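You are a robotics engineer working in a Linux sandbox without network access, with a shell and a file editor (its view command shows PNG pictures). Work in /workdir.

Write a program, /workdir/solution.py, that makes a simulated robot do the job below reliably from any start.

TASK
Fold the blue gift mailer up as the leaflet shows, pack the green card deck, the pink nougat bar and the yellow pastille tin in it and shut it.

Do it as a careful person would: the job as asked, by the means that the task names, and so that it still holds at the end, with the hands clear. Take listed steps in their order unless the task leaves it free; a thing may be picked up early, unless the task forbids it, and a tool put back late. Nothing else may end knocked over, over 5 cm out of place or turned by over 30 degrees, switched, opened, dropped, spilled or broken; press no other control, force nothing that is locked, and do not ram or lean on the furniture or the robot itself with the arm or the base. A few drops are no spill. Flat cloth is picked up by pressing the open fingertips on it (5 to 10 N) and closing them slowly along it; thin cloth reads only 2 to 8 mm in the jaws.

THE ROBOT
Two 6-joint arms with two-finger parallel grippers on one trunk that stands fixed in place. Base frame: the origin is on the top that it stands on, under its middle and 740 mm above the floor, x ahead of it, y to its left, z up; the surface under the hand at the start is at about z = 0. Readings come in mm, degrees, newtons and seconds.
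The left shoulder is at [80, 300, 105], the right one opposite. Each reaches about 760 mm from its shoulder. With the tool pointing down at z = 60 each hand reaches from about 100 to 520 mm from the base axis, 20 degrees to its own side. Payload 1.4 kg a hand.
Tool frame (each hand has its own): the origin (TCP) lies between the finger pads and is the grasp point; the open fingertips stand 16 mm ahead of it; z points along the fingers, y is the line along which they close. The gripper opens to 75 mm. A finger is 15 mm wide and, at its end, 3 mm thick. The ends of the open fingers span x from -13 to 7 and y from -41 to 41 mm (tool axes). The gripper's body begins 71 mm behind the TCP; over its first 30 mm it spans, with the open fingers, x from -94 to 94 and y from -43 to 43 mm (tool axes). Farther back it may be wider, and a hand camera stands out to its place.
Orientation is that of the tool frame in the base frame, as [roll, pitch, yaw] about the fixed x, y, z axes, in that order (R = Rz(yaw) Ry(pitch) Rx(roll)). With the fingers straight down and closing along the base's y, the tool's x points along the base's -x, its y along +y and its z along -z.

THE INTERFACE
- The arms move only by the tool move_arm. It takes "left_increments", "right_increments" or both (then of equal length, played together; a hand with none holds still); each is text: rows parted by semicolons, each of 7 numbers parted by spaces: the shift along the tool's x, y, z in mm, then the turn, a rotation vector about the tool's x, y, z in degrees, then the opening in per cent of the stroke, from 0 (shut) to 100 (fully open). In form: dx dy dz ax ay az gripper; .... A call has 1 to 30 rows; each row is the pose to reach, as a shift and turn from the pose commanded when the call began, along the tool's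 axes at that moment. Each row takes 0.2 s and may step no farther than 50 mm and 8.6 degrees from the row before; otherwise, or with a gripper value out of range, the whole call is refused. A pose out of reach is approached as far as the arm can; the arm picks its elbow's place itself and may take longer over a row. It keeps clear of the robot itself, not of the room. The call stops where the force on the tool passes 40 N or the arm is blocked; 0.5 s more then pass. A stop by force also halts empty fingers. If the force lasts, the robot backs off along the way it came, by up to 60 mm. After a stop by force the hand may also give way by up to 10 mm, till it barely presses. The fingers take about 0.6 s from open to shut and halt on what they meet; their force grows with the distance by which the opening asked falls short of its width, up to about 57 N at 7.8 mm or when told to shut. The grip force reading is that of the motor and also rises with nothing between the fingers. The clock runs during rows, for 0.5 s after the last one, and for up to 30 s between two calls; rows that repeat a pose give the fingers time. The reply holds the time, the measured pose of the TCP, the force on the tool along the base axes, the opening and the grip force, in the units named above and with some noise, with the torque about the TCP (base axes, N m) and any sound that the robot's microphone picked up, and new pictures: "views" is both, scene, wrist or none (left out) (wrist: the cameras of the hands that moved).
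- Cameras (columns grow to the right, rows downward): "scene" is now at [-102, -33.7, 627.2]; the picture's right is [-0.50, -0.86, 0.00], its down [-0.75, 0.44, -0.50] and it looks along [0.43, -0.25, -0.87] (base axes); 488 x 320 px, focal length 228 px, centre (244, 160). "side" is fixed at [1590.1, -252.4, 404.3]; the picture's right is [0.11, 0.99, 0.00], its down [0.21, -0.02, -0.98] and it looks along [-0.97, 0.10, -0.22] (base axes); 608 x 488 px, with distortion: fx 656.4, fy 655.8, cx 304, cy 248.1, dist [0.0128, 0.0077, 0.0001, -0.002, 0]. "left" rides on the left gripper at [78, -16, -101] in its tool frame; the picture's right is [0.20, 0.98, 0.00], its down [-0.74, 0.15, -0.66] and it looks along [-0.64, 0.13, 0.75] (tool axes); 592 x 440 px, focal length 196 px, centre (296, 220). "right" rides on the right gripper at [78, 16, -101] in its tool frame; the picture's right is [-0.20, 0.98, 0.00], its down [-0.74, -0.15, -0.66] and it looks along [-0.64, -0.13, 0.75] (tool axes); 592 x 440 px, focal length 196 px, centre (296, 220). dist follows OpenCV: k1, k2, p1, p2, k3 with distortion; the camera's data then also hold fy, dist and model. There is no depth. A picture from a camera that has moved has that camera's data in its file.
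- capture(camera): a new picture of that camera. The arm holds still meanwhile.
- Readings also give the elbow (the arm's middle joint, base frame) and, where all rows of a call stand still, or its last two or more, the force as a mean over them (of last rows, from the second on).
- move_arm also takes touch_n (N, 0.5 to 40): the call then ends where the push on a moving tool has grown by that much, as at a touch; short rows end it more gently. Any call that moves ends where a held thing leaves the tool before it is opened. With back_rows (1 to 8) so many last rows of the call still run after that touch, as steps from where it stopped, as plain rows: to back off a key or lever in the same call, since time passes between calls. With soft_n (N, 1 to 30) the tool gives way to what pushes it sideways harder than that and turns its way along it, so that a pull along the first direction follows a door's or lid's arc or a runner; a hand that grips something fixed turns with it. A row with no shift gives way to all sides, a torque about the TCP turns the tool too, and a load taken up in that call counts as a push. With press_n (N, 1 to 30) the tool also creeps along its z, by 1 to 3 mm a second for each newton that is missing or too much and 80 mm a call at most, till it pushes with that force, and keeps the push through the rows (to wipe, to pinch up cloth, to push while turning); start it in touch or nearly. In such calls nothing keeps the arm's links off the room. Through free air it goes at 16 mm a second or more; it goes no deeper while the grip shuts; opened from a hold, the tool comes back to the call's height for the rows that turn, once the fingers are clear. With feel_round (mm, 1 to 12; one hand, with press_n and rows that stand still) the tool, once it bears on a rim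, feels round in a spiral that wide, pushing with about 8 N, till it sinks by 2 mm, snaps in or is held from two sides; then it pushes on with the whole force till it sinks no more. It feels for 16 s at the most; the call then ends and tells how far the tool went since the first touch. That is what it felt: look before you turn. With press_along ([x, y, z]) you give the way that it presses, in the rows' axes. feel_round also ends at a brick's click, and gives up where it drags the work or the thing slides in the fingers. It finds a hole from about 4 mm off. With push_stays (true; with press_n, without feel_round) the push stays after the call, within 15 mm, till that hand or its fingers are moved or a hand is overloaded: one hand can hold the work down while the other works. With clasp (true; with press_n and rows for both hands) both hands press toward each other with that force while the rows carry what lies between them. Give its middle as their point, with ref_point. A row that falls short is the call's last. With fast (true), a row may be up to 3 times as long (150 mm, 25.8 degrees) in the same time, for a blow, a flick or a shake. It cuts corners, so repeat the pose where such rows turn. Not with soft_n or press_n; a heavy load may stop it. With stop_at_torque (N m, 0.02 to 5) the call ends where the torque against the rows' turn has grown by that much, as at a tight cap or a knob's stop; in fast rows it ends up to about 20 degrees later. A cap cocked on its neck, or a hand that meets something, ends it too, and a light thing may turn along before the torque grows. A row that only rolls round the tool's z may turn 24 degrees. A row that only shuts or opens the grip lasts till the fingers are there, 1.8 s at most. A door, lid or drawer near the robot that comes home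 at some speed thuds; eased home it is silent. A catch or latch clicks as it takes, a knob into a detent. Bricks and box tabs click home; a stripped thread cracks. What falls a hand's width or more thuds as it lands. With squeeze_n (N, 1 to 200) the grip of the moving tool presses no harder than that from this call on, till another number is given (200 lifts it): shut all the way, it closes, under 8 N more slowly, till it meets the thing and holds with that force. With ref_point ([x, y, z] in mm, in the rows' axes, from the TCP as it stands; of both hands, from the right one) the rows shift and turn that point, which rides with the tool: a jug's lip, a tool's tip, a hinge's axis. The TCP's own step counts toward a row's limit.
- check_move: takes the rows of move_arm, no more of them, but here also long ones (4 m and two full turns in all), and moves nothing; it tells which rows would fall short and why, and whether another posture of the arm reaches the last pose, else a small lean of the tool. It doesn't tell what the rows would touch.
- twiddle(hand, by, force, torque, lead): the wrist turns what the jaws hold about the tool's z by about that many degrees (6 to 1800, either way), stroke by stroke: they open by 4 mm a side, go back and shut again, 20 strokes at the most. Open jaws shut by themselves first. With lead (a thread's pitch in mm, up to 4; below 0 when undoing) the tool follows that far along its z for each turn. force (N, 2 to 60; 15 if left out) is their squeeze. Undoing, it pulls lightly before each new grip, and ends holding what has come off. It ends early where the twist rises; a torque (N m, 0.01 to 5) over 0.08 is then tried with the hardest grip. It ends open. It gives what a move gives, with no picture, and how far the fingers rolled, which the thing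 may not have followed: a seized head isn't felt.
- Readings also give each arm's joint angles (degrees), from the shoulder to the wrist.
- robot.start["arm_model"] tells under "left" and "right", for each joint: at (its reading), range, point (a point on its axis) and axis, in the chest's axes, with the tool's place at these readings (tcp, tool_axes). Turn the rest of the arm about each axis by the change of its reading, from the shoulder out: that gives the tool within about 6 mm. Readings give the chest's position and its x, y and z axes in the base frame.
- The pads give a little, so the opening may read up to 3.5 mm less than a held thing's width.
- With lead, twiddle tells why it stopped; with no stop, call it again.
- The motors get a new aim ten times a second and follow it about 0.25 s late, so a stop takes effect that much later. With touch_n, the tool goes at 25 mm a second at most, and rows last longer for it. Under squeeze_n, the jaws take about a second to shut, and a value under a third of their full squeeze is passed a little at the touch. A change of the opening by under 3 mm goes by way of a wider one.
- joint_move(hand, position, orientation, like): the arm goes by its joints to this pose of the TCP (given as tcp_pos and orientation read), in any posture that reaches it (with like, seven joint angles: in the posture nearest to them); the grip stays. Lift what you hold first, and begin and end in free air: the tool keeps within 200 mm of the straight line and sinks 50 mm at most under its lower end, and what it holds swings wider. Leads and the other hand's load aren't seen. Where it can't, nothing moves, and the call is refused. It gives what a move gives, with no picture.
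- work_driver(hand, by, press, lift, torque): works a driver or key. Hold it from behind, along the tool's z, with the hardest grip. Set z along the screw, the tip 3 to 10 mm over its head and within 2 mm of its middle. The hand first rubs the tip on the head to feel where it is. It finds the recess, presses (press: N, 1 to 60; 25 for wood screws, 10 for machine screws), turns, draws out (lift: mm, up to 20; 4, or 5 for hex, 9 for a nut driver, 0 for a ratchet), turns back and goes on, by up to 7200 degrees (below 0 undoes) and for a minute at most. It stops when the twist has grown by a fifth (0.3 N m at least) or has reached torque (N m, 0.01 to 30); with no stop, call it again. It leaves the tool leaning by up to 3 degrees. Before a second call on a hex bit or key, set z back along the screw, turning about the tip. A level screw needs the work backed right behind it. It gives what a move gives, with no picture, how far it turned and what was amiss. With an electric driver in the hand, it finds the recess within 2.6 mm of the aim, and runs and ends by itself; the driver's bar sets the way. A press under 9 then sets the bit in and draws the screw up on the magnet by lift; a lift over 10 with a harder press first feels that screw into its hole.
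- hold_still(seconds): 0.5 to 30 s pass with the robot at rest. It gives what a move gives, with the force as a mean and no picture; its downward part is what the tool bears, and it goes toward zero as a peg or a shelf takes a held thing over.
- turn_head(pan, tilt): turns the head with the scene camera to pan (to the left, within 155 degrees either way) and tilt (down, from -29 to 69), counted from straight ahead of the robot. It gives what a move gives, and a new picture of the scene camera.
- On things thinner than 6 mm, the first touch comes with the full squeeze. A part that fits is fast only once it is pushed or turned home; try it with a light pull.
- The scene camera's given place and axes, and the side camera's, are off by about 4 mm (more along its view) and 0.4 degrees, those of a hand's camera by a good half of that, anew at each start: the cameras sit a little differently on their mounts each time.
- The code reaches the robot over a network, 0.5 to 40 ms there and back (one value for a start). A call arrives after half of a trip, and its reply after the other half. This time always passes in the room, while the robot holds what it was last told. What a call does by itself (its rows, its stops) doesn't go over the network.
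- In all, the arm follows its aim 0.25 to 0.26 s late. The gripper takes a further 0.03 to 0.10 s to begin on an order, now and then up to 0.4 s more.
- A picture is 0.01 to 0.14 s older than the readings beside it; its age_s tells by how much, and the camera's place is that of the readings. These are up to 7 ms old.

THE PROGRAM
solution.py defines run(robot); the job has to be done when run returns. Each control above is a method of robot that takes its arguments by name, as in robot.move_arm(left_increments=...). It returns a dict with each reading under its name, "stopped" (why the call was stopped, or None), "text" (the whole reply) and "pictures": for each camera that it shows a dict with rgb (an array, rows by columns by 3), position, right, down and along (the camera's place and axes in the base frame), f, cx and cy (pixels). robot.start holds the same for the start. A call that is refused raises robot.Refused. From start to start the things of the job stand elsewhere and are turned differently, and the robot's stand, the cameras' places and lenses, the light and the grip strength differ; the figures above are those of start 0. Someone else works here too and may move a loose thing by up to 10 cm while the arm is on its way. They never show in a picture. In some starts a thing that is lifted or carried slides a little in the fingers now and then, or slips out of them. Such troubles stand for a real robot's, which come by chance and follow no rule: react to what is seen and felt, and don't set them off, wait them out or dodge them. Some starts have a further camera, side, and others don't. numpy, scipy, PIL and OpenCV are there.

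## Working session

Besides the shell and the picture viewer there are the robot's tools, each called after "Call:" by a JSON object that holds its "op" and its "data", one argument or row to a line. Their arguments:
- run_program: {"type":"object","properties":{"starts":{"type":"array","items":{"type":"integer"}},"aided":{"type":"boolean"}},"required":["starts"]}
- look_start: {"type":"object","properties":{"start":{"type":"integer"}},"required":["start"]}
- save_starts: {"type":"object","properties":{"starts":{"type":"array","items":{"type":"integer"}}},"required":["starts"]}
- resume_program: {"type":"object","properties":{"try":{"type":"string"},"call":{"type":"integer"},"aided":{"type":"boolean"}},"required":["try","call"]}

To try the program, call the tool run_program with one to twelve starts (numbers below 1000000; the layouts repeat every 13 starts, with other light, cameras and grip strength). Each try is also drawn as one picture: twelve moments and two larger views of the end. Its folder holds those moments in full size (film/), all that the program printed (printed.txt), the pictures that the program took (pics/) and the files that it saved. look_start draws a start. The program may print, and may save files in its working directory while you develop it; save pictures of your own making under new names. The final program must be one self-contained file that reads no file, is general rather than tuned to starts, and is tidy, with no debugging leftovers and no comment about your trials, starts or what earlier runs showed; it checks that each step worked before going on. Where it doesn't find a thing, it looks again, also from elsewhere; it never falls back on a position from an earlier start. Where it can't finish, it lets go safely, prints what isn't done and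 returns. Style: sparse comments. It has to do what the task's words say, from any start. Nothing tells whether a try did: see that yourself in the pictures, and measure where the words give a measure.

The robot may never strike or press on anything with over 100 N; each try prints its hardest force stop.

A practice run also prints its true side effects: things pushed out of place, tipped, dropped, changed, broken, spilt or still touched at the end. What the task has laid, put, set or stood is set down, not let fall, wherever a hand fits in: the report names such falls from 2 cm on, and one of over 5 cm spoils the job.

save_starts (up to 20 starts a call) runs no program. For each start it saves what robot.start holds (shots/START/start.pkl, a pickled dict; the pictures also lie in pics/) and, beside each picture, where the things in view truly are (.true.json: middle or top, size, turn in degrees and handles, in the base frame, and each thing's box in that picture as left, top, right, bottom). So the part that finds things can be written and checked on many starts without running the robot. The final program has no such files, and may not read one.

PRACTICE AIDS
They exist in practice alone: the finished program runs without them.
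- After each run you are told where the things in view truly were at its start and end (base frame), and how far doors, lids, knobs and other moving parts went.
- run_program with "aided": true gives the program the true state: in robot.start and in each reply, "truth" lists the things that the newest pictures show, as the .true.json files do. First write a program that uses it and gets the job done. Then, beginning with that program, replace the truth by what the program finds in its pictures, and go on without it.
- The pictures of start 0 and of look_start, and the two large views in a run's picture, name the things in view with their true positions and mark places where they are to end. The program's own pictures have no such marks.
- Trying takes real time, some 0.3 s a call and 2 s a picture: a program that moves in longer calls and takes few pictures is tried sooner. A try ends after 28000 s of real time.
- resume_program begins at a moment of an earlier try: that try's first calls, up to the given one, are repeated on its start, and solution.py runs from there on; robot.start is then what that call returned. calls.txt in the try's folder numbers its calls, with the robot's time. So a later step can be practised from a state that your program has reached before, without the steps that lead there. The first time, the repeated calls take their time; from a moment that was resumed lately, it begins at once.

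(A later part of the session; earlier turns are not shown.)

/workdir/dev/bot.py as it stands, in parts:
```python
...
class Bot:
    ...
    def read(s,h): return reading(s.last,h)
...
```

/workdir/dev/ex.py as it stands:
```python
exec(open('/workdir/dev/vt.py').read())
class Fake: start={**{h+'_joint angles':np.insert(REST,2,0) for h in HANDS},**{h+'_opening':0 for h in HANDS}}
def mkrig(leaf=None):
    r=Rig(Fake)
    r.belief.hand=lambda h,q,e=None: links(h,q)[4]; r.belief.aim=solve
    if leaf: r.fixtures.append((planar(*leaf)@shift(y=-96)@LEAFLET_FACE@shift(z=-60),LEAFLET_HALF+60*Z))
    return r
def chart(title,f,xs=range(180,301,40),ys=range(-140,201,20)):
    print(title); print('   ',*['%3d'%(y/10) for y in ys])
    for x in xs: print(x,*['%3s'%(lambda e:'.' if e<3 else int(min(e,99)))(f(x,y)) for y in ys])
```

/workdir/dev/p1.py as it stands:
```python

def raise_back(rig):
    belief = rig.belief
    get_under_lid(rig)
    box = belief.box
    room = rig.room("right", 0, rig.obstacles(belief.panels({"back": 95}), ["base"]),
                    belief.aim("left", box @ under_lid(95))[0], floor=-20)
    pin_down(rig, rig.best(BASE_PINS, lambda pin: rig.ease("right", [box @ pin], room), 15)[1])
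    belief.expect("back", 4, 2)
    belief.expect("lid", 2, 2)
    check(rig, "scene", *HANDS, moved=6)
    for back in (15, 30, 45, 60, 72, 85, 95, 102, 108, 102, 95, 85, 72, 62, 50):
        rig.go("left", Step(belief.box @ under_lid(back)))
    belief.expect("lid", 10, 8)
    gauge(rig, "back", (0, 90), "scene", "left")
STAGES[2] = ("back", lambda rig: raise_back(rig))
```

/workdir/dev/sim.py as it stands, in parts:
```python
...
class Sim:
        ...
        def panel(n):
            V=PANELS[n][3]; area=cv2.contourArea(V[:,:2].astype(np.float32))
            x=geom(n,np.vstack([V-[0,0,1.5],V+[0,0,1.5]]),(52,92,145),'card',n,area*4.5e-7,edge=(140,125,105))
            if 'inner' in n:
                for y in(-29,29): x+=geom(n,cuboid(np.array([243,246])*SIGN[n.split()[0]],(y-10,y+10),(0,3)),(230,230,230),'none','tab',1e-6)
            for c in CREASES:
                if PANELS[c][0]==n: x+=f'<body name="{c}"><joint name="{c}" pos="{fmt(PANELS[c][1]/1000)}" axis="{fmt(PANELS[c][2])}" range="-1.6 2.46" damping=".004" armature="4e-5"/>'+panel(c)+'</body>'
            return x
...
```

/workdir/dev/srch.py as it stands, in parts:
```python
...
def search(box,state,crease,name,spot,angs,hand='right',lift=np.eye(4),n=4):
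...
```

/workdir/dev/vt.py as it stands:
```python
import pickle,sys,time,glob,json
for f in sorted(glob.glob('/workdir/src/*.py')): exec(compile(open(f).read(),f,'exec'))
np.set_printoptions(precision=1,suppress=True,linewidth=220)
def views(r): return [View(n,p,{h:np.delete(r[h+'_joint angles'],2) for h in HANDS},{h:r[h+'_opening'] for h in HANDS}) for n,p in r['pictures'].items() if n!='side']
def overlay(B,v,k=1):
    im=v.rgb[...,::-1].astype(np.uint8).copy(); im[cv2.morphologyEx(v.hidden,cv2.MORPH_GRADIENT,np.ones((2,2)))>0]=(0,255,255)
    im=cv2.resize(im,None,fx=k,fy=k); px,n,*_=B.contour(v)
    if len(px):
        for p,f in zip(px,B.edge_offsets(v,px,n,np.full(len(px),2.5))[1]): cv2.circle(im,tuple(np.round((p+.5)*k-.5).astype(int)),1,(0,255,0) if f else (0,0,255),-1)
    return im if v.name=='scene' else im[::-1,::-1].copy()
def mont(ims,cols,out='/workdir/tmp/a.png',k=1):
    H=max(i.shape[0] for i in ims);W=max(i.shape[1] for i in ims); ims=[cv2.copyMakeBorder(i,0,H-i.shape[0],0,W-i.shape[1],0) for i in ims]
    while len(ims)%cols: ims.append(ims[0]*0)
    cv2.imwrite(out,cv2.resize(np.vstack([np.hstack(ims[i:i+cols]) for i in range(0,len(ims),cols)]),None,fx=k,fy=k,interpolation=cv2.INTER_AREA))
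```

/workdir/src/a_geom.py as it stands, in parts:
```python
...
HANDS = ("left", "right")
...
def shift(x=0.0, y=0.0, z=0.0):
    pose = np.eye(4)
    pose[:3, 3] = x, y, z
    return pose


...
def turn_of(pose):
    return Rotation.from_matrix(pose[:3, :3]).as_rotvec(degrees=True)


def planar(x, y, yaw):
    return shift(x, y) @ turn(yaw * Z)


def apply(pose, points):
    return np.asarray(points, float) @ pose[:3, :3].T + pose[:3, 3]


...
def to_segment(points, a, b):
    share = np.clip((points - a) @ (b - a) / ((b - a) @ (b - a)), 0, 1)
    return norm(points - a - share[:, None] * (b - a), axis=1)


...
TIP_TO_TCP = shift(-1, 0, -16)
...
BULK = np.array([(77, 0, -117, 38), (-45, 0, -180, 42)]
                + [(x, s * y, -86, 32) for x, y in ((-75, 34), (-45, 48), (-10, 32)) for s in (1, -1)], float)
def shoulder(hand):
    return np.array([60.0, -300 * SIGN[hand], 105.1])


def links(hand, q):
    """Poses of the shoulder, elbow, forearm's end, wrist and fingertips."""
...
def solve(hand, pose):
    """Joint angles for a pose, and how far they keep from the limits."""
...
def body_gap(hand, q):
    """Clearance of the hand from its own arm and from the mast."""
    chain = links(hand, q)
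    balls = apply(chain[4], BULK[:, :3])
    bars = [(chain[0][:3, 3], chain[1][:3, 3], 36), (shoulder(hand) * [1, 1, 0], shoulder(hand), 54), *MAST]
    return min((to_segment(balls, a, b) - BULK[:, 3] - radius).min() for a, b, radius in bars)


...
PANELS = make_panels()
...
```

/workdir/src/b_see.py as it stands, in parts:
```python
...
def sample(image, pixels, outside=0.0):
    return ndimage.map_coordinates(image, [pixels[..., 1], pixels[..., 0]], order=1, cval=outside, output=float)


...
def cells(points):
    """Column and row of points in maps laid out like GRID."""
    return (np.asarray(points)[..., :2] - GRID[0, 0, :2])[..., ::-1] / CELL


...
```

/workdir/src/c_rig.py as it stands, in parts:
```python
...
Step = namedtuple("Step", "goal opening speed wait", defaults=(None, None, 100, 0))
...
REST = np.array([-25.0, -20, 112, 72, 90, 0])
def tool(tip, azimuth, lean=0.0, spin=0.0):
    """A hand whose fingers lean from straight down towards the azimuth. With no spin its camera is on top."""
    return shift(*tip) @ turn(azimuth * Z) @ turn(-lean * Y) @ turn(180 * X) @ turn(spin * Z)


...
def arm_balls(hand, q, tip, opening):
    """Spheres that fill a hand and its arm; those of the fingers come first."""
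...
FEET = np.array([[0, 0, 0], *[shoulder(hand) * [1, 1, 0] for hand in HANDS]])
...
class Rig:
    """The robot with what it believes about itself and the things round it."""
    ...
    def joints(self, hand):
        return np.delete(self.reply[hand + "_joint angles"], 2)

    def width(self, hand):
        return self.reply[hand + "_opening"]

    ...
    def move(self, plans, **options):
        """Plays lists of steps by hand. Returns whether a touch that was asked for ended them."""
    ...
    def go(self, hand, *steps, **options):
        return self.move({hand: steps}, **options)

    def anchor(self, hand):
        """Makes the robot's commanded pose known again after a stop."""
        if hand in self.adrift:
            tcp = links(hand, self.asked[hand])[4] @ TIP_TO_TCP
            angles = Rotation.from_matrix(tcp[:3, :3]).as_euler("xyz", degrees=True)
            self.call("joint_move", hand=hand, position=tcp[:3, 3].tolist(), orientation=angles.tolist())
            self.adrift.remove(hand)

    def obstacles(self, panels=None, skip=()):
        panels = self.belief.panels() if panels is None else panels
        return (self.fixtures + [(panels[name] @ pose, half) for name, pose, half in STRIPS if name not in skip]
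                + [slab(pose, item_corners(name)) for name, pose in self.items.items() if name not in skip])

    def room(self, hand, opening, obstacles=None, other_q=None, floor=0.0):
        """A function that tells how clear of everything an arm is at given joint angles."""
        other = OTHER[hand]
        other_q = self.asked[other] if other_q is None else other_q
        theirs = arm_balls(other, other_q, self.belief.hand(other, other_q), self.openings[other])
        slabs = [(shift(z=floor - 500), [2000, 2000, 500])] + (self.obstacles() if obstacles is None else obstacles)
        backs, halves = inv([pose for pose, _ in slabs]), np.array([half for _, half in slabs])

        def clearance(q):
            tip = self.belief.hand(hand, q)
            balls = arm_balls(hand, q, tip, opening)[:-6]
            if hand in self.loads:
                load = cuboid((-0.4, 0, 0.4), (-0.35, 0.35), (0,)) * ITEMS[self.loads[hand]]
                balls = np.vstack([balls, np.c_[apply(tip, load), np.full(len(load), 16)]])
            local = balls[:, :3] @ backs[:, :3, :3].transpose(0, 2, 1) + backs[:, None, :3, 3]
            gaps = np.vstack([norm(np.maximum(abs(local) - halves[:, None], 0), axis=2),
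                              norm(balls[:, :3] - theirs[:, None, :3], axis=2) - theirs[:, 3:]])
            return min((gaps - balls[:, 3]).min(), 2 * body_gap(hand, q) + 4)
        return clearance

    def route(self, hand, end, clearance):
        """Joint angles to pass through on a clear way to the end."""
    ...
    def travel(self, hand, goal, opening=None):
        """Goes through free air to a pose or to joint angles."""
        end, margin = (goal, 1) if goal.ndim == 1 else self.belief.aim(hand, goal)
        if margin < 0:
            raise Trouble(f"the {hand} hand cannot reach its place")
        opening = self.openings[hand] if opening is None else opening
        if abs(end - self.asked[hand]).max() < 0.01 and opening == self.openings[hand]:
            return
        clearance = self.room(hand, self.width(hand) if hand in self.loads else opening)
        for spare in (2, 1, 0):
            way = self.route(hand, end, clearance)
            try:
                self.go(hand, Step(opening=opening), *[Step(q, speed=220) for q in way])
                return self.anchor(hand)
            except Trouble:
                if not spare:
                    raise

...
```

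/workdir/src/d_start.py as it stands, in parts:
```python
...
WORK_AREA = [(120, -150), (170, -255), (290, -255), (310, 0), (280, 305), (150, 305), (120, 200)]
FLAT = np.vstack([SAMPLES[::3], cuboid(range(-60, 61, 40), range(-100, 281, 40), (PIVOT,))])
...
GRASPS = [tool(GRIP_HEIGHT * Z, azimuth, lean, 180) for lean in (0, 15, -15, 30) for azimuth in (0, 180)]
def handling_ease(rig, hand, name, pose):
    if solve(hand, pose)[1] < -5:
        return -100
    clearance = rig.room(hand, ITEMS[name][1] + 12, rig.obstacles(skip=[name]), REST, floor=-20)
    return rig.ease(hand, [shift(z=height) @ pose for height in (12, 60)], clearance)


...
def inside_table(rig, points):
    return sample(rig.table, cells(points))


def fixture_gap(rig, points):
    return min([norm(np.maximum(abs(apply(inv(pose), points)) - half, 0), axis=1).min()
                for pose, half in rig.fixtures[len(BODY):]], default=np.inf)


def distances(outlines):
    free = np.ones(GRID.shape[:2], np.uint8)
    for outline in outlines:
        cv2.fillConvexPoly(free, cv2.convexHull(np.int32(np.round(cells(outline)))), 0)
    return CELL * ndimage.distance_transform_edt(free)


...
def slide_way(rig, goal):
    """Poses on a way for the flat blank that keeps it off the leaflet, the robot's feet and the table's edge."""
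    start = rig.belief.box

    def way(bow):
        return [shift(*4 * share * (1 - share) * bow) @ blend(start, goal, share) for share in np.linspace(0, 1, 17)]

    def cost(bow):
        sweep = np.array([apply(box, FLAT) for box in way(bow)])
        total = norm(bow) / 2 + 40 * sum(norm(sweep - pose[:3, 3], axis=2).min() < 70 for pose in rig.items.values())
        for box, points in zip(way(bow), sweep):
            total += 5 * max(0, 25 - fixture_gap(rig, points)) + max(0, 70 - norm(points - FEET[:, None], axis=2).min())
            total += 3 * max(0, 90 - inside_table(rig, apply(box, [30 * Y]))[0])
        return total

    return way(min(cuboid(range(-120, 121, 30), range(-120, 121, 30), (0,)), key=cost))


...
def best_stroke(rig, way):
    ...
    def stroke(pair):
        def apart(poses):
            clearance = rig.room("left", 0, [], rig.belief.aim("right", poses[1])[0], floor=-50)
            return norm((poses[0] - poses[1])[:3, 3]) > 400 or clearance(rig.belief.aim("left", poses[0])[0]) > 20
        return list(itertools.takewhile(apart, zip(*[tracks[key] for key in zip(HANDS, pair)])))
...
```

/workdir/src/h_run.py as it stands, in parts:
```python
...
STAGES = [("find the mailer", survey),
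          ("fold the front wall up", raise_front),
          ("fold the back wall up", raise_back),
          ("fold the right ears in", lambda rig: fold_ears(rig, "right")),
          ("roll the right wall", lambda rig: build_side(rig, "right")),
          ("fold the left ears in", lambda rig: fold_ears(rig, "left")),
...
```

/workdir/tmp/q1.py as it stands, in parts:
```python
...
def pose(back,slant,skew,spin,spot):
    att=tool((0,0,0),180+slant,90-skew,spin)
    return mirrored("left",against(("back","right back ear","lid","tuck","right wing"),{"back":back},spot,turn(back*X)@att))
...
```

Call:
{"op": "run_program", "data": {
  "starts": [3],
  "aided": true
}}

```text
start 3: the program ran to its end; ended at 71 s after 28 calls; force stops 0; side effects: gift cards is still touched; picture: runs/023_start3/film.png
truly, at the start (base frame, mm): blue gift mailer middle [184.0, 52.0, 2.0], turned -112.0 degrees; green card deck middle [422.0, 190.0, 8.0], turned 55.0 degrees; blue gift mailer inside top [188.0, 50.0, 3.0], turned -112.0 degrees; pink nougat bar middle [229.0, -412.0, 8.0], turned 85.0 degrees; yellow pastille tin middle [254.0, -214.0, 8.0], turned 125.0 degrees; mailer leaflet middle [428.0, -342.0, 133.0], turned -94.0 degrees; blue gift mailer left inner wall middle [262.0, 246.0, 2.0], turned to 0.0 degrees (shut 90.0, open 0.0); blue gift mailer left wall top middle [248.0, 209.0, 2.0], turned to 0.0 degrees (shut 90.0, open 0.0); blue gift mailer right lid wing middle [309.0, -116.0, 2.0], turned to 0.0 degrees (shut 90.0, open 0.0); blue gift mailer left back ear middle [309.0, 124.0, 2.0], turned to 0.0 degrees (shut 90.0, open 0.0); blue gift mailer left outer wall middle [233.0, 172.0, 2.0], turned to -0.0 degrees (shut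 90.0, open 0.0); blue gift mailer left lid wing middle [391.0, 86.0, 2.0], turned to 0.0 degrees (shut 90.0, open 0.0); blue gift mailer right back ear middle [224.0, -87.0, 2.0], turned to 0.0 degrees (shut 90.0, open 0.0); blue gift mailer right inner wall middle [106.0, -142.0, 2.0], turned to 0.0 degrees (shut 90.0, open 0.0); blue gift mailer right wall top middle [121.0, -106.0, 2.0], turned to 0.0 degrees (shut 90.0, open 0.0); blue gift mailer left front ear middle [144.0, 191.0, 2.0], turned to -0.0 degrees (shut 90.0, open 0.0)
truly, at the end (base frame, mm): blue gift mailer middle [184.0, 52.0, 2.0], turned -112.0 degrees; green card deck middle [77.0, -131.0, 50.0], turned -72.0 degrees; blue gift mailer inside top [188.0, 50.0, 3.0], turned -112.0 degrees; pink nougat bar middle [229.0, -412.0, 8.0], turned 85.0 degrees; yellow pastille tin middle [254.0, -214.0, 8.0], turned 125.0 degrees; blue gift mailer right inner wall middle [106.0, -142.0, 2.0], turned to 0.0 degrees (shut 90.0, open 0.0); blue gift mailer right wall top middle [121.0, -106.0, 2.0], turned to 0.0 degrees (shut 90.0, open 0.0); blue gift mailer right outer wall middle [136.0, -69.0, 2.0], turned to -0.0 degrees (shut 90.0, open 0.0); blue gift mailer right front ear middle [59.0, -21.0, 2.0], turned to -0.0 degrees (shut 90.0, open 0.0); blue gift mailer right back ear middle [224.0, -87.0, 2.0], turned to 0.0 degrees (shut 90.0, open 0.0); mailer leaflet middle [428.0, -342.0, 133.0], turned -94.0 degrees; blue gift mailer front wall middle [101.0, 85.0, 2.0], turned to -0.0 degrees (shut 90.0, open 0.0); blue gift mailer back wall middle [268.0, 18.0, 2.0], turned to -0.0 degrees (shut 90.0, open 0.0); blue gift mailer lid middle [351.0, -15.0, 2.0], turned to -0.0 degrees (shut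 90.0, open 0.0); blue gift mailer left front ear middle [144.0, 191.0, 2.0], turned to -0.0 degrees (shut 90.0, open 0.0); blue gift mailer left outer wall middle [233.0, 172.0, 2.0], turned to -0.0 degrees (shut 90.0, open 0.0)
truly, parts that move: blue gift mailer left inner wall turns from 90 (shut) to 0 (open) degrees: 0 at the start, 0 to 0 on the way, 0 at the end; blue gift mailer left wall top turns from 90 (shut) to 0 (open) degrees: 0 at the start, 0 to 0 on the way, 0 at the end; blue gift mailer right lid wing turns from 90 (shut) to 0 (open) degrees: 0 at the start, 0 to 0 on the way, 0 at the end; blue gift mailer left back ear turns from 90 (shut) to 0 (open) degrees: 0 at the start, 0 to 0 on the way, 0 at the end; blue gift mailer left outer wall turns from 90 (shut) to 0 (open) degrees: -0 at the start, -0 to -0 on the way, -0 at the end; blue gift mailer left lid wing turns from 90 (shut) to 0 (open) degrees: 0 at the start, 0 to 0 on the way, 0 at the end; blue gift mailer right back ear turns from 90 (shut) to 0 (open) degrees: 0 at the start, 0 to 0 on the way, 0 at the end; blue gift mailer right inner wall turns from 90 (shut) to 0 (open) degrees: 0 at the start, 0 to 0 on the way, 0 at the end
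failed
```

```bash
cd /workdir && ./so 023 0 22 230; rm -f tmp/a.png; ls runs/023_start3/film | tail -4
```

```text
 m 19 t42 r d[-1 0 -1] F[1 2 0] o75.0 | 184 52 2 -112 0
 fit 20 r 0.98 box [185. 54.6 -111.4] err [1. 2.6 0.6] z2 t0
m 22 t48 r d[-1 1 -1] F[-2 0 -1] o75.0 | 184 52 2 -112 0
== done 0 call 22 t48 cpu7
== 1 fold the front wall up
> flat_place call 22 t48
< flat_place [180. 100. 0. -90.]
> slide [180. 100. 0. -90.] call 22 t48
 > pick green card deck (left) call 22 t48
 m 23 t60 l d[-1 -1 1] F[-3 1 -1] o75.0 | 184 52 2 -112 0
 m 25 t65 l d[0 0 -2] F[0 0 -2] o56.3 | 184 52 2 -112 0
 < pick (left,[0. 0. 4. -180.])
 > set_down left [0. -130. 4. 90.] 50 16 call 25 t65
 !! 26 {'left hand out of reach, approached as far as the arm can': 'row 19 (row 19: the arm would meet the other arm; short by 17.0 mm and 4.0 degrees)'}
 m 26 t70 l d[78 -1 1] F[0 4 -2] o56.3 | 184 52 2 -112 0
 !! 27 {'left hand out of reach, approached as far as the arm can': 'row 2 (row 2: the arm would meet the other arm; short by 26.0 mm and 6.0 degrees)'}
 m 27 t70 l d[78 0 0] F[0 -2 0] o56.3 | 184 52 2 -112 0
 !! 28 {'left hand out of reach, approached as far as the arm can': 'row 2 (row 2: the arm would meet the other arm; short by 28.0 mm and 6.0 degrees)'}
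 m 28 t71 l d[78 0 0] F[0 -2 0] o56.3 | 184 52 2 -112 0
FAILED ['run:1623', 'raise_front:1300', 'slide:1186', 'clear_area:1129', 'set_aside:1117', 'set_down:1070', 'travel:858', 'go:782', 'move:778'] Trouble('a move ended early: out of reach')
end t71.4 {} box [185. 54.7 -111.4] err [1. 2.7 0.6] z2 t0
items ([77.0, -131.0, 50.0], -72.0, 1) ([229.0, -412.0, 8.0], 85.0, 0) ([254.0, -214.0, 8.0], 125.0, 0)
08_48s.png
09_61s.png
10_70s.png
11_71s.png
```

View /workdir/runs/023_start3/film.png

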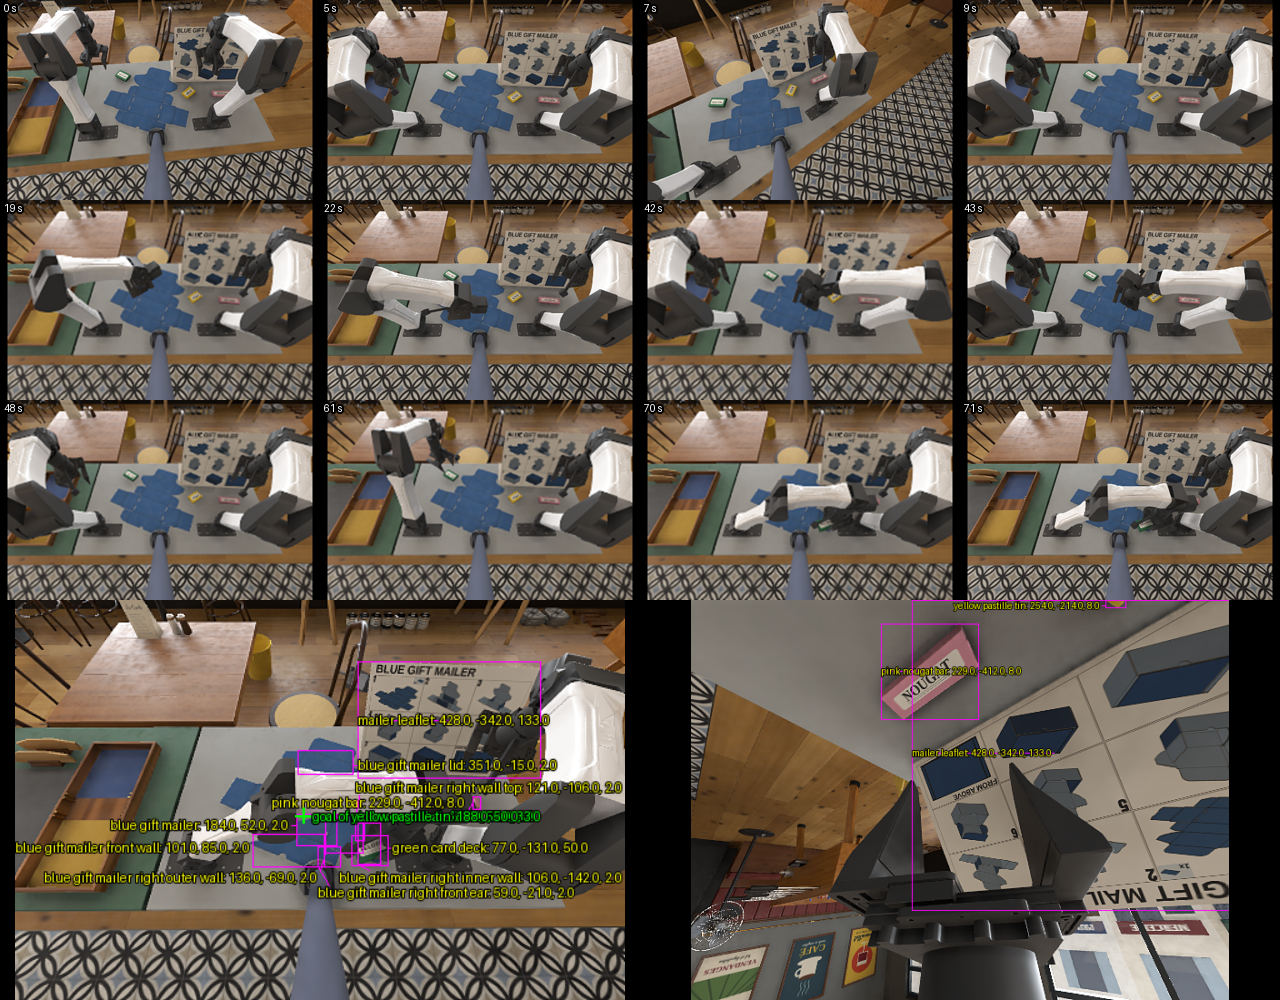

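```bash
cd /workdir && cat > dev/ld.py <<'E'
exec(open('/workdir/dev/ex.py').read())
import pickle,glob
def load(run,stage,at=None):
    d=glob.glob(f'/workdir/runs/{run}*')[-1] if not str(run).startswith('s') else f'/workdir/tmp/{run}'
    s=pickle.load(open(f'{d}/state{stage}.pkl','rb')); rig=Rig(Fake); s.pop('n'); rig.belief.__dict__.update(s.pop('belief')); rig.__dict__.update(s)
    if at:
        r=[r for r in pickle.load(open(d+'/log.pkl','rb')) if r['n']==at][0]; rig.reply=r; rig.belief.mean=r['mean']; rig.asked=r['asked']; rig.openings=r['openings']
    return rig
E
cat > tmp/q2.py <<'E'
exec(open('/workdir/dev/ld.py').read())
rig=load('023',1,26); q=rig.joints('left'); print(q,rig.joints('right'),rig.room('left',56,[],floor=-50)(q),body_gap('left',q))
a=arm_balls('left',q,rig.pose('left'),56); b=arm_balls('right',rig.joints('right'),rig.pose('right'),75)
D=norm(a[:,None,:3]-b[:,:3],axis=2)-a[:,3:]-b[:,3]; i,j=np.unravel_index(D.argmin(),D.shape); print(D.min(),i,j,a[i],b[j])
balls=apply(links('left',q)[4],BULK[:,:3]); print(to_segment(balls,shoulder('right')*[1,1,0],shoulder('right'))-BULK[:,3], balls[0])
for x in range(560,-121,-40): print('%4d'%x,''.join('%3s'%(lambda v:'.' if v<1 else int(v//10))(inside_table(rig,[[x,y,0]])[0]) for y in range(560,-641,-40)))
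E
python tmp/q2.py; grep -n "EDGE\|'table'" dev/sim.py | cut -c1-330
```

```text
[86.8 50.5 42.6 84.2 87.9 16.9] [-24.8 -20.3 112.3  71.9  90.1   0.1] 31.053139087229866 35.54276941479196
30.979940408063086 22 49 [  78.5 -213.4  150.6   20. ] [  61.5 -300.7  154.8   38. ]
[210.1 146.7  98.8  61.9 127.1  84.6 142.9 118.9] [ 42.4 -63.  176.4]
 560   .  .  .  .  .  .  .  .  .  .  .  .  .  .  .  .  .  .  .  .  .  .  .  .  .  .  .  .  .  .  .
 520   .  .  .  .  1  1  1  1  1  1  1  2  2  2  2  2  2  1  .  .  .  .  .  .  .  .  .  .  .  .  .
 480   .  .  .  .  2  5  5  5  5  5  5  6  6  6  6  6  6  5  2  1  .  .  .  .  .  .  .  .  .  .  .
 440   .  .  .  .  2  6  9  9  9  9  9 10 10 10 10 10 10  8  6  4  2  .  .  .  .  .  .  .  .  .  .
 400   .  .  .  .  2  6 10 13 13 13 13 13 14 14 14 14 13 11  9  7  5  3  1  .  .  .  .  .  .  .  .
 360   .  .  .  .  2  6 10 14 17 17 17 17 18 18 18 18 17 15 13 10  8  6  4  2  0  .  .  .  .  .  .
 320   .  .  .  .  2  6 10 14 18 21 21 21 22 22 22 22 20 18 16 14 12 10  8  6  4  1  .  .  .  .  .
 280   .  .  .  .  2  6 10 14 18 22 25 25 26 26 26 26 24 21 19 17 15 13 11  9  7  4  1  .  .  .  .
 240   .  .  .  .  2  6 10 14 18 22 26 29 29 29 29 29 27 25 23 21 19 17 14 12  9  6  2  .  .  .  .
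 200   .  .  .  .  2  6 10 14 18 22 25 25 25 25 25 25 25 25 25 24 22 20 18 15 11  7  4  0  .  .  .
 160   .  .  .  .  2  6 10 14 18 21 21 21 21 21 21 21 21 21 21 21 21 21 20 16 13  9  5  2  .  .  .
 120   .  .  .  .  2  6  9 13 17 17 17 17 17 17 17 17 17 17 17 17 17 17 17 17 14 10  7  3  .  .  .
  80   .  .  .  .  1  5  9 13 13 13 13 13 13 13 13 13 13 13 13 13 13 13 13 13 13 12  8  5  1  .  .
  40   .  .  .  .  1  5  9  9  9  9  9  9  9  9  9  9  9  9  9  9  9  9  9  9  9  9  9  6  3  .  .
   0   .  .  .  .  1  5  5  5  5  5  5  5  5  5  5  5  5  5  5  5  5  5  5  5  5  5  5  5  3  .  .
 -40   .  .  .  .  1  1  1  1  1  1  1  1  1  1  1  1  1  1  1  1  1  1  1  1  1  1  1  1  1  .  .
 -80   .  .  .  .  .  .  .  .  .  .  .  .  .  .  .  .  .  .  .  .  .  .  .  .  .  .  .  .  .  .  .
-120   .  .  .  .  .  .  .  .  .  .  .  .  .  .  .  .  .  .  .  .  .  .  .  .  .  .  .  .  .  .  .
14:EDGE={0:(420,-50),5:(440,-42),7:(430,-47),8:(440,-42),12:(400,-47)}
20:    if k in TABLE: x,y=TABLE[k]; T['table']=[x-310,y+530,90]
21:    else: x,a=EDGE[k]; T['table']=[*apply(planar(x,0,a),[60,-310,0])[:2],a]; T['mailer leaflet']=[*apply(planar(30,-165,a),[-210,-96,0])[:2],a+180]
32:        W=geom('world',apply(planar(*L['table']),cuboid((-530,530),(-310,310),(-30,0))),(165,163,156),'none','tablev')
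```

```bash
cd /workdir && cat > dev/p2.py <<'E'

def probe(rig):
    import pickle
    rig.move({hand: [Step(np.r_[rig.asked[hand][0], REST[1:]], 0, 200), Step(REST, speed=200)] for hand in HANDS})
    for hand in HANDS: rig.anchor(hand)
    out=[]; R=rig.random
    for pose,op in ((None,0),(tool((200,-20,120),70,20,180),0),(tool((200,-20,120),70,10,90),60)):
        if pose is not None: rig.go("right",Step(solve("right",pose)[0],op,200))
        room=rig.room("left",0,[],rig.joints("right"),floor=-500); n=0
        while n<(25 if pose is None else 110):
            c=shoulder("right")+[30,80,0] if pose is None else pose[:3,3]
            end=tool(c+R.normal(0,1,3)*[45,35,45]+[0,10,20],R.uniform(-150,-20),R.uniform(0,85),R.uniform(0,360))
            d=R.normal(0,.6,3)+[0,1,0]; d/=norm(d)
            P=[shift(*d*k)@end for k in np.arange(240,-30,-2.5)]; Q=[solve("left",p) for p in P]
            if min(m for q,m in Q[:80])<3: continue
            other=arm_balls("right",rig.joints("right"),rig.pose("right"),op)
            def gap(q):
                a=arm_balls("left",q,links("left",q)[4],0); return (norm(a[:,None,:3]-other[:,:3],axis=2)-a[:,3:]-other[:,3]).min()
            k=next((i for i,(q,m) in enumerate(Q) if gap(q)<0),None)
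            if k is None or k<30 or min(body_gap("left",q) for q,m in Q[k-29:k+1])<8 or min(m for q,m in Q[k-29:k+1])<3: continue
            back=inv(links("left",rig.asked["left"])[4]@TIP_TO_TCP)
            rows="; ".join(" ".join("%.3f"%v for v in (*(back@p@TIP_TO_TCP)[:3,3],*turn_of(back@p),0)) for p in P[k-29:k+1])
            try: t=rig.robot.check_move(left_increments=rows)["text"]
            except rig.robot.Refused as e: t="REF "+str(e)
            out.append((rig.joints("right"),op,[q for q,m in Q[k-29:k+1]],t)); n+=1
    pickle.dump(out,open("probe.pkl","wb"))
STAGES[0]=("probe",probe)
E
./mk 0 0 x=dev/p2.py
```

```text
(no output)
```

Call:
{"op": "run_program", "data": {
  "starts": [3],
  "aided": true
}}

```text
start 3: the program ran to its end; ended at 38 s after 250 calls; force stops 0; side effects: none; picture: runs/024_start3/film.png
truly, at the start (base frame, mm): blue gift mailer middle [184.0, 52.0, 2.0], turned -112.0 degrees; green card deck middle [422.0, 190.0, 8.0], turned 55.0 degrees; blue gift mailer inside top [188.0, 50.0, 3.0], turned -112.0 degrees; pink nougat bar middle [229.0, -412.0, 8.0], turned 85.0 degrees; yellow pastille tin middle [254.0, -214.0, 8.0], turned 125.0 degrees; mailer leaflet middle [428.0, -342.0, 133.0], turned -94.0 degrees; blue gift mailer left inner wall middle [262.0, 246.0, 2.0], turned to 0.0 degrees (shut 90.0, open 0.0); blue gift mailer left wall top middle [248.0, 209.0, 2.0], turned to 0.0 degrees (shut 90.0, open 0.0); blue gift mailer right lid wing middle [309.0, -116.0, 2.0], turned to 0.0 degrees (shut 90.0, open 0.0); blue gift mailer left back ear middle [309.0, 124.0, 2.0], turned to 0.0 degrees (shut 90.0, open 0.0); blue gift mailer left outer wall middle [233.0, 172.0, 2.0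], turned to -0.0 degrees (shut 90.0, open 0.0); blue gift mailer left lid wing middle [391.0, 86.0, 2.0], turned to 0.0 degrees (shut 90.0, open 0.0); blue gift mailer right back ear middle [224.0, -87.0, 2.0], turned to 0.0 degrees (shut 90.0, open 0.0); blue gift mailer right inner wall middle [106.0, -142.0, 2.0], turned to 0.0 degrees (shut 90.0, open 0.0); blue gift mailer right wall top middle [121.0, -106.0, 2.0], turned to 0.0 degrees (shut 90.0, open 0.0); blue gift mailer left front ear middle [144.0, 191.0, 2.0], turned to -0.0 degrees (shut 90.0, open 0.0)
truly, at the end (base frame, mm): blue gift mailer middle [184.0, 52.0, 2.0], turned -112.0 degrees; green card deck middle [422.0, 190.0, 8.0], turned 55.0 degrees; blue gift mailer inside top [188.0, 50.0, 3.0], turned -112.0 degrees; pink nougat bar middle [229.0, -412.0, 8.0], turned 85.0 degrees; yellow pastille tin middle [254.0, -214.0, 8.0], turned 125.0 degrees; blue gift mailer right outer wall middle [136.0, -69.0, 2.0], turned to -0.0 degrees (shut 90.0, open 0.0); blue gift mailer back wall middle [268.0, 18.0, 2.0], turned to -0.0 degrees (shut 90.0, open 0.0); blue gift mailer right back ear middle [224.0, -87.0, 2.0], turned to 0.0 degrees (shut 90.0, open 0.0); blue gift mailer right wall top middle [121.0, -106.0, 2.0], turned to 0.0 degrees (shut 90.0, open 0.0); blue gift mailer front wall middle [101.0, 85.0, 2.0], turned to -0.0 degrees (shut 90.0, open 0.0); blue gift mailer right front ear middle [59.0, -21.0, 2.0], turned to -0.0 degrees (shut 90.0, open 0.0); blue gift mailer right inner wall middle [106.0, -142.0, 2.0], turned to 0.0 degrees (shut 90.0, open 0.0); blue gift mailer left inner wall middle [262.0, 246.0, 2.0], turned to 0.0 degrees (shut 90.0, open 0.0); blue gift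 mailer right lid wing middle [309.0, -116.0, 2.0], turned to 0.0 degrees (shut 90.0, open 0.0); blue gift mailer lid middle [351.0, -15.0, 2.0], turned to -0.0 degrees (shut 90.0, open 0.0); blue gift mailer left back ear middle [309.0, 124.0, 2.0], turned to 0.0 degrees (shut 90.0, open 0.0)
truly, parts that move: blue gift mailer left inner wall turns from 90 (shut) to 0 (open) degrees: 0 at the start, 0 to 0 on the way, 0 at the end; blue gift mailer left wall top turns from 90 (shut) to 0 (open) degrees: 0 at the start, 0 to 0 on the way, 0 at the end; blue gift mailer right lid wing turns from 90 (shut) to 0 (open) degrees: 0 at the start, 0 to 0 on the way, 0 at the end; blue gift mailer left back ear turns from 90 (shut) to 0 (open) degrees: 0 at the start, 0 to 0 on the way, 0 at the end; blue gift mailer left outer wall turns from 90 (shut) to 0 (open) degrees: -0 at the start, -0 to -0 on the way, -0 at the end; blue gift mailer left lid wing turns from 90 (shut) to 0 (open) degrees: 0 at the start, 0 to 0 on the way, 0 at the end; blue gift mailer right back ear turns from 90 (shut) to 0 (open) degrees: 0 at the start, 0 to 0 on the way, 0 at the end; blue gift mailer right inner wall turns from 90 (shut) to 0 (open) degrees: 0 at the start, 0 to 0 on the way, 0 at the end
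```

```bash
cd /workdir && python -c "
import pickle
o=pickle.load(open('runs/024_start3/probe.pkl','rb')); print(len(o))
for i in (0,40,150): print(o[i][3][:420],'...',len(o[i][3]))"
```

```text
245
left hand would fall short: row 17, 18, 19, 20, 21, 22, 23, 24, 25, 26, 27, 28, 29, 30 (row 17: the arm would meet the other arm; short by 4.0 mm and 0.0 degrees; no clear posture reaches the last pose from here; it does with the tool turned by [-4.0, -3.0, -14.0] degrees about the base axes) ... 293
every row is in reach ... 21
left hand would fall short: row 22, 23, 24, 25, 26, 27, 28, 29, 30 (row 22: the arm would meet the other arm; short by 5.0 mm and 0.0 degrees; no clear posture reaches the last pose from here; it does with the tool turned by [-14.0, 4.0, 2.0] degrees about the base axes) ... 271
```

```bash
cd /workdir && cat > tmp/q3.py <<'E'
exec(open('/workdir/dev/ld.py').read())
import re,collections
o=pickle.load(open('runs/024_start3/probe.pkl','rb')); R=collections.defaultdict(list)
names=(['tip']*4+['fin']*3+['root']*4)*2+['palm']*12+['motor']*3+['stalk']*2+['cam']+['wrist']*3+['fore']*5+['upper']*6
for qr,op,Q,t in o:
    m=re.search(r'\(row (\d+): ([^;]*)',t)
    if m and 'other arm' not in m[2]: R[m[2][:30]].append(0); continue
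    q=Q[max(0,int(m[1])-2)] if m else Q[-1]
    a=arm_balls('left',q,links('left',q)[4],0); b=arm_balls('right',qr,links('right',qr)[4],op)
    D=norm(a[:,None,:3]-b[:,:3],axis=2)-a[:,3:]-b[:,3]; i,j=np.unravel_index(D.argmin(),D.shape)
    R['-'.join(sorted((names[i],names[j])))].append(int(D.min()))
for k in sorted(R): print(k,*sorted(R[k]))
E
python tmp/q3.py
```

```text
cam-motor 0 20 50 51
cam-palm -1 -1 0 0 0 0 0 0 0 0 0 11 14
cam-root -1 -1 -1 -1 -1 -1 -1 0 0 0 0 0 0 0 0 0 0 0 0 0 14
cam-tip 0
cam-upper 0
fin-fin -1
fin-palm -1 -1 -1 0 8 27 38
fin-root -1 -1 -1 -1 -1 0 6
fin-tip -2 -1 -1 -1 -1 0 0 0
joint 4 at its end (1 is at th 0 0 0 0 0 0 0 0 0 0
joint 6 at its end (1 is at th 0
motor-palm 16 29 35 37 39 43 60
motor-root 24
palm-palm -1 -1 -1 0 0 0 0 0 0 0 0 0 0 0 0 0 0 3 5 6 7 7 12 16 25 28 43
palm-root -1 -1 -1 -1 -1 -1 -1 -1 -1 -1 -1 -1 -1 0 0 0 0 0 0 0 0 0 0 0 0 0 0 0 0 0 0 0 1 2 3 6 9 11 11 13 13 13 18 19 19 22 24 26 28 34 34 42 44 52
palm-tip -2 -1 -1 -1 0 3 6 9 15 21 34 46
palm-upper 0 12 24 26 31 35 42
palm-wrist 18 34
root-root 0 0 0 25
root-stalk 0
root-tip -1 -1 0 0 0 0 0 0 0 29 31 38 41
root-upper 1 29
the arm would meet the robot's 0 0 0 0 0 0 0 0 0 0 0 0 0 0 0 0 0 0 0 0 0 0 0 0 0
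tip-tip -2 -2 -1 -1 -1 -1 0 0 0 0 0 0
tip-upper 1 2 2 6
```

```bash
cd /workdir && cat > tmp/q3.py <<'E'
exec(open('/workdir/dev/ld.py').read())
import re,collections
o=pickle.load(open('runs/024_start3/probe.pkl','rb')); R=collections.defaultdict(list)
names=(['f']*11)*2+['palm']*12+['motor']*3+['stalk']*2+['cam']+['wrist']*3+['fore']*5+['upper']*6+['CAM','MOT']+['B']*6
def balls(h,q,op):
    t=links(h,q)[4]; return np.vstack([arm_balls(h,q,t,op),np.c_[apply(t,BULK[:,:3]),BULK[:,3]]])
for qr,op,Q,t in o:
    m=re.search(r'\(row (\d+): ([^;]*)',t)
    if m and 'other arm' not in m[2]: continue
    if m and m[1]=='1': R['row1'].append(0); continue
    q=Q[max(0,int(m[1])-2)] if m else Q[-1]
    a=balls('left',q,0); b=balls('right',qr,op)
    D=norm(a[:,None,:3]-b[:,:3],axis=2)-a[:,3:]-b[:,3]; i,j=np.unravel_index(D.argmin(),D.shape)
    R[('hit ' if m else 'ok ')+str(op)+' '+'-'.join((names[i],names[j]))].append('%d/%d'%(D.min(),D[:-8,:-8].min()) if m else int(D.min()))
for k in sorted(R): print(k,*sorted(R[k]))
E
python tmp/q3.py | cut -c1-200
```

```text
hit 0 B-B -10/3 -14/6 -19/1 -20/11 -29/6 -32/7 -39/5 -47/0 -8/29 0/43 14/42 18/34 3/24
hit 0 B-MOT 6/21
hit 0 B-upper -2/2 -4/1 0/12 10/42 17/35 20/29 7/31 9/24 9/26
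hit 0 CAM-B -7/11
hit 0 CAM-palm -13/14
hit 0 MOT-B -3/18 -6/16 15/22 36/60
hit 0 cam-B 11/37
hit 0 f-B 16/34 19/27
hit 0 f-upper 1/1 2/2 6/6
hit 60 B-B -1/34 -12/18 -16/13 -16/28 -18/25 -20/28 -24/13 -24/13 -25/2 -27/7 -28/16 -29/12 -29/19 -3/14 -36/6 -36/9 -44/3 -47/11 -5/15 0/19 0/25 11/44 12/41 4/39 7/24
hit 60 B-MOT 10/35
hit 60 B-f -2/6 -23/3 -5/8 18/38 7/9
hit 60 CAM-B -13/0 -7/20 0/29 37/51
hit 60 CAM-MOT 37/50
hit 60 f-B 22/31
ok 0 B-B -50 -49 -47 -43 -41 -40 -37 -36 -36 -36 -35 -32 -31 -30 -30 -29 -28 -28 -27 -26 -26 -26 -25 -25 -25 -23 -23 -23 -20 -19 -16 -12 -11 -2
ok 0 B-f -32 -29 -27 -23 -21 -18
ok 0 B-palm -32 -21 -19 -5 -1
ok 0 B-upper -15
ok 0 CAM-B -44 -26 -24 -18 -16 -15 -9
ok 0 CAM-upper -1
ok 0 cam-B -27 -22 -21 -19 -13 -11 -7 -2
ok 0 cam-f 0
ok 0 f-B -31 -29 -22 -16 -16 -14 -14 -8 -7
ok 60 B-B -52 -49 -49 -40 -37 -36 -34 -34 -34 -32 -31 -31 -28 -26 -22 -22 -21 -20 -19 -14 -9 -4 -2
ok 60 B-f -34 -19 -11 -11 -11 -7 -7
ok 60 B-stalk -21
ok 60 CAM-B -46 -30 -28 -28 -20 -16 -15 -14 -9
ok 60 CAM-motor -14
ok 60 cam-B -23 -19 -13 -9 -8 -6
ok 60 f-B -20 -18 -15 -14 -12 -11 -10 -9 -8 -1
ok 60 f-f -1 -1
row1 0 0 0 0 0 0
```

```bash
cd /workdir && cat > tmp/q4.py <<'E'
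exec(open('/workdir/dev/ld.py').read())
import re
from scipy.optimize import least_squares
o=pickle.load(open('runs/024_start3/probe.pkl','rb')); L=[];Rr=[];K=[];OP=[];U=[]
for qr,op,Q,t in o:
    m=re.search(r'\(row (\d+): ([^;]*); short by ([\d.]+)',t)
    if m and ('other arm' not in m[2] or m[1]=='1'): continue
    k=int(m[1])-1-float(m[3])/2.5 if m else 29
    if k<0: continue
    for kk,hit in ((k,bool(m)),(k-4,False),(k-10,False)):
        if kk<0: continue
        q=Q[int(kk)]+(kk%1)*(Q[min(29,int(kk)+1)]-Q[int(kk)]); L.append(links('left',q)[4]); Rr.append(links('right',qr)[4]); K.append(hit); OP.append(op); U.append(apply(links('right',qr)[0],[(0,0,z) for z in range(0,265,12)]))
L,Rr,K,OP,U=map(np.array,(L,Rr,K,OP,U)); print(len(K),K.sum())
def dist(p):
    S=p[1:].reshape(-1,4); S=np.vstack([S,S*[1,-1,1,1]])
    a=S[:,:3]@L[:,:3,:3].transpose(0,2,1)+L[:,None,:3,3]; b=S[:,:3]@Rr[:,:3,:3].transpose(0,2,1)+Rr[:,None,:3,3]
    d=(norm(a[:,:,None]-b[:,None],axis=3)-S[:,3,None]-S[:,3]).min((1,2))
    return np.minimum(d,(norm(a[:,:,None]-U[:,None],axis=3)-S[:,3,None]-p[0]).min((1,2)))
def res(p): d=dist(p); return np.where(K,d,np.minimum(d,0))
rng=np.random.default_rng(0); out=[]
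for t in range(14):
    p=np.r_[45,np.c_[rng.uniform([-100,0,-130],[0,90,-60],(3,3)),rng.uniform(10,40,3)].ravel(),0,0,-5,5]
    r=least_squares(res,p,loss='soft_l1',f_scale=3,max_nfev=40); out.append((r.cost,r.x))
for c,x in sorted(out,key=lambda a:a[0])[:4]: print(round(c),x.round(),np.percentile(abs(res(x)[K]),[50,80,95]).round(1),res(x).min().round())
E
python tmp/q4.py | cut -c1-200
```

```text
591 72
2253 [  21.   64.   30.  -48.    3. -164.   77.  -28.   19.   12.  119.  -21.   21.    7.  -30.    3.    9.] [ 7.1 16.6 31.9] -21.0
2267 [  40.  -98.   33.  -74.    7.  -91.   69. -142.   15.   -7.   76.  -48.   17.   18.   -0.   -7.    9.] [ 7.8 18.1 27.7] -20.0
2524 [  51.  -90.   39.  -99.   11.  -22.   74.  -98.    5.  -63.   19. -185.   52.   25.    0.  -43.   27.] [ 9.2 19.7 33. ] -22.0
2544 [  38.  -44.  131.  -49.   18.  -94.   58. -107.   13.  -74.   83. -184.   11.   27.  -48.  -36.   12.] [ 8.6 22.  27.6] -20.0
```

```bash
cd /workdir && cat > tmp/q2.py <<'E'
exec(open('/workdir/dev/ld.py').read())
rig=load('023',1,25); name='green card deck'
print(rig.items.keys(),[ (f[0][:3,3]) for f in rig.fixtures[4:]])
print([round(handling_ease(rig,'left',name,rig.items[name]@g)) for g in GRASPS])
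for s in ((440,340),(400,340),(380,360),(0,130),(-10,120)):
    print(s,[max(round(handling_ease(rig,'left',name,planar(*s,a)@g)) for a in range(0,360,30)) for g in GRASPS[::2]])
E
python tmp/q2.py
```

```text
dict_keys(['yellow pastille tin', 'green card deck', 'pink nougat bar']) [array([ 472. , -343.5,   90.1])]
[36, 34, 36, 18, 21, 36, 35, -1]
(440, 340) [36, 36, 36, 35]
(400, 340) [36, 36, 36, 35]
(380, 360) [36, 36, 36, 35]
(0, 130) [36, 36, 36, 35]
(-10, 120) [36, 31, 36, 35]
```

```bash
cd /workdir && cat > tmp/q2.py <<'E'
exec(open('/workdir/dev/ld.py').read())
rig=load('023',1,22); name='green card deck'
way=slide_way(rig,planar(180,100,-90)); print([b[:2,3].round() for b in way[::4]])
outlines = [WORK_AREA] + [apply(box, panel[3]) for box in way for panel in PANELS.values()]
away=distances(outlines)
for x in range(520,279,-40): print('%4d'%x,''.join('%4d'%(sample(away,cells([[x,y,0]]))[0]) for y in range(440,200,-40)))
E
python tmp/q2.py
```

```text
[array([185.,  55.]), array([274., 156.]), array([303., 197.]), array([271., 179.]), array([180., 100.])]
 520  121  85  46  10   0   0
 480   82  80  45   5   0   0
 440   44  40  41   7   0   0
 400   11   0  10   0   0   0
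 360    5   0   0   0   0   0
 320    0   0   0   0   0   0
 280    0   0   0   0   0   0
```

```bash
cd /workdir && python - <<'E'
p='src/d_start.py'; s=open(p).read()
a=s.index('    def cost(bow):'); b=s.index('    return way(min(cuboid')
s=s[:a]+'''    def margins(box):
        points = apply(box, FLAT)
        return [fixture_gap(rig, points), norm(points - FEET[:, None], axis=2).min(),
                inside_table(rig, apply(box, [30 * Y]))[0]]

    def cost(bow):
        sweep = np.array([apply(box, FLAT) for box in way(bow)])
        return (norm(bow) + 40 * sum(norm(sweep - pose[:3, 3], axis=2).min() < 70 for pose in rig.items.values())
                + sum(np.maximum(needed - margins(box), 0) @ [5, 3, 3] for box in way(bow)))

    needed = np.min([(25, 60, 90), margins(start), margins(goal)], 0)
'''+s[b:]
s=s.replace('rig.obstacles(skip=[name]), REST, floor=-20)','rig.obstacles(skip=[name]), REST, floor=-20, berth=40)')
s=s.replace('poses[0])[0]) > 20','poses[0])[0]) > 50')
open(p,'w').write(s)
p='src/c_rig.py'; s=open(p).read()
s=s.replace('other_q=None, floor=0.0):','other_q=None, floor=0.0, berth=0.0):')
s=s.replace('axis=2) - theirs[:, 3:]])','axis=2) - theirs[:, 3:] - berth])')
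s=s.replace('''        clearance = self.room(hand, self.width(hand) if hand in self.loads else opening)
        for spare in (2, 1, 0):
            way = self.route(hand, end, clearance)
''','''        width = self.width(hand) if hand in self.loads else opening
        for spare in (2, 1, 0):
            way = self.route(hand, end, self.room(hand, width, berth=50 - 15 * spare))
''')
open(p,'w').write(s)
E
./mk 0 2 x=dev/p1.py moves=1
```

```text
(no output)
```

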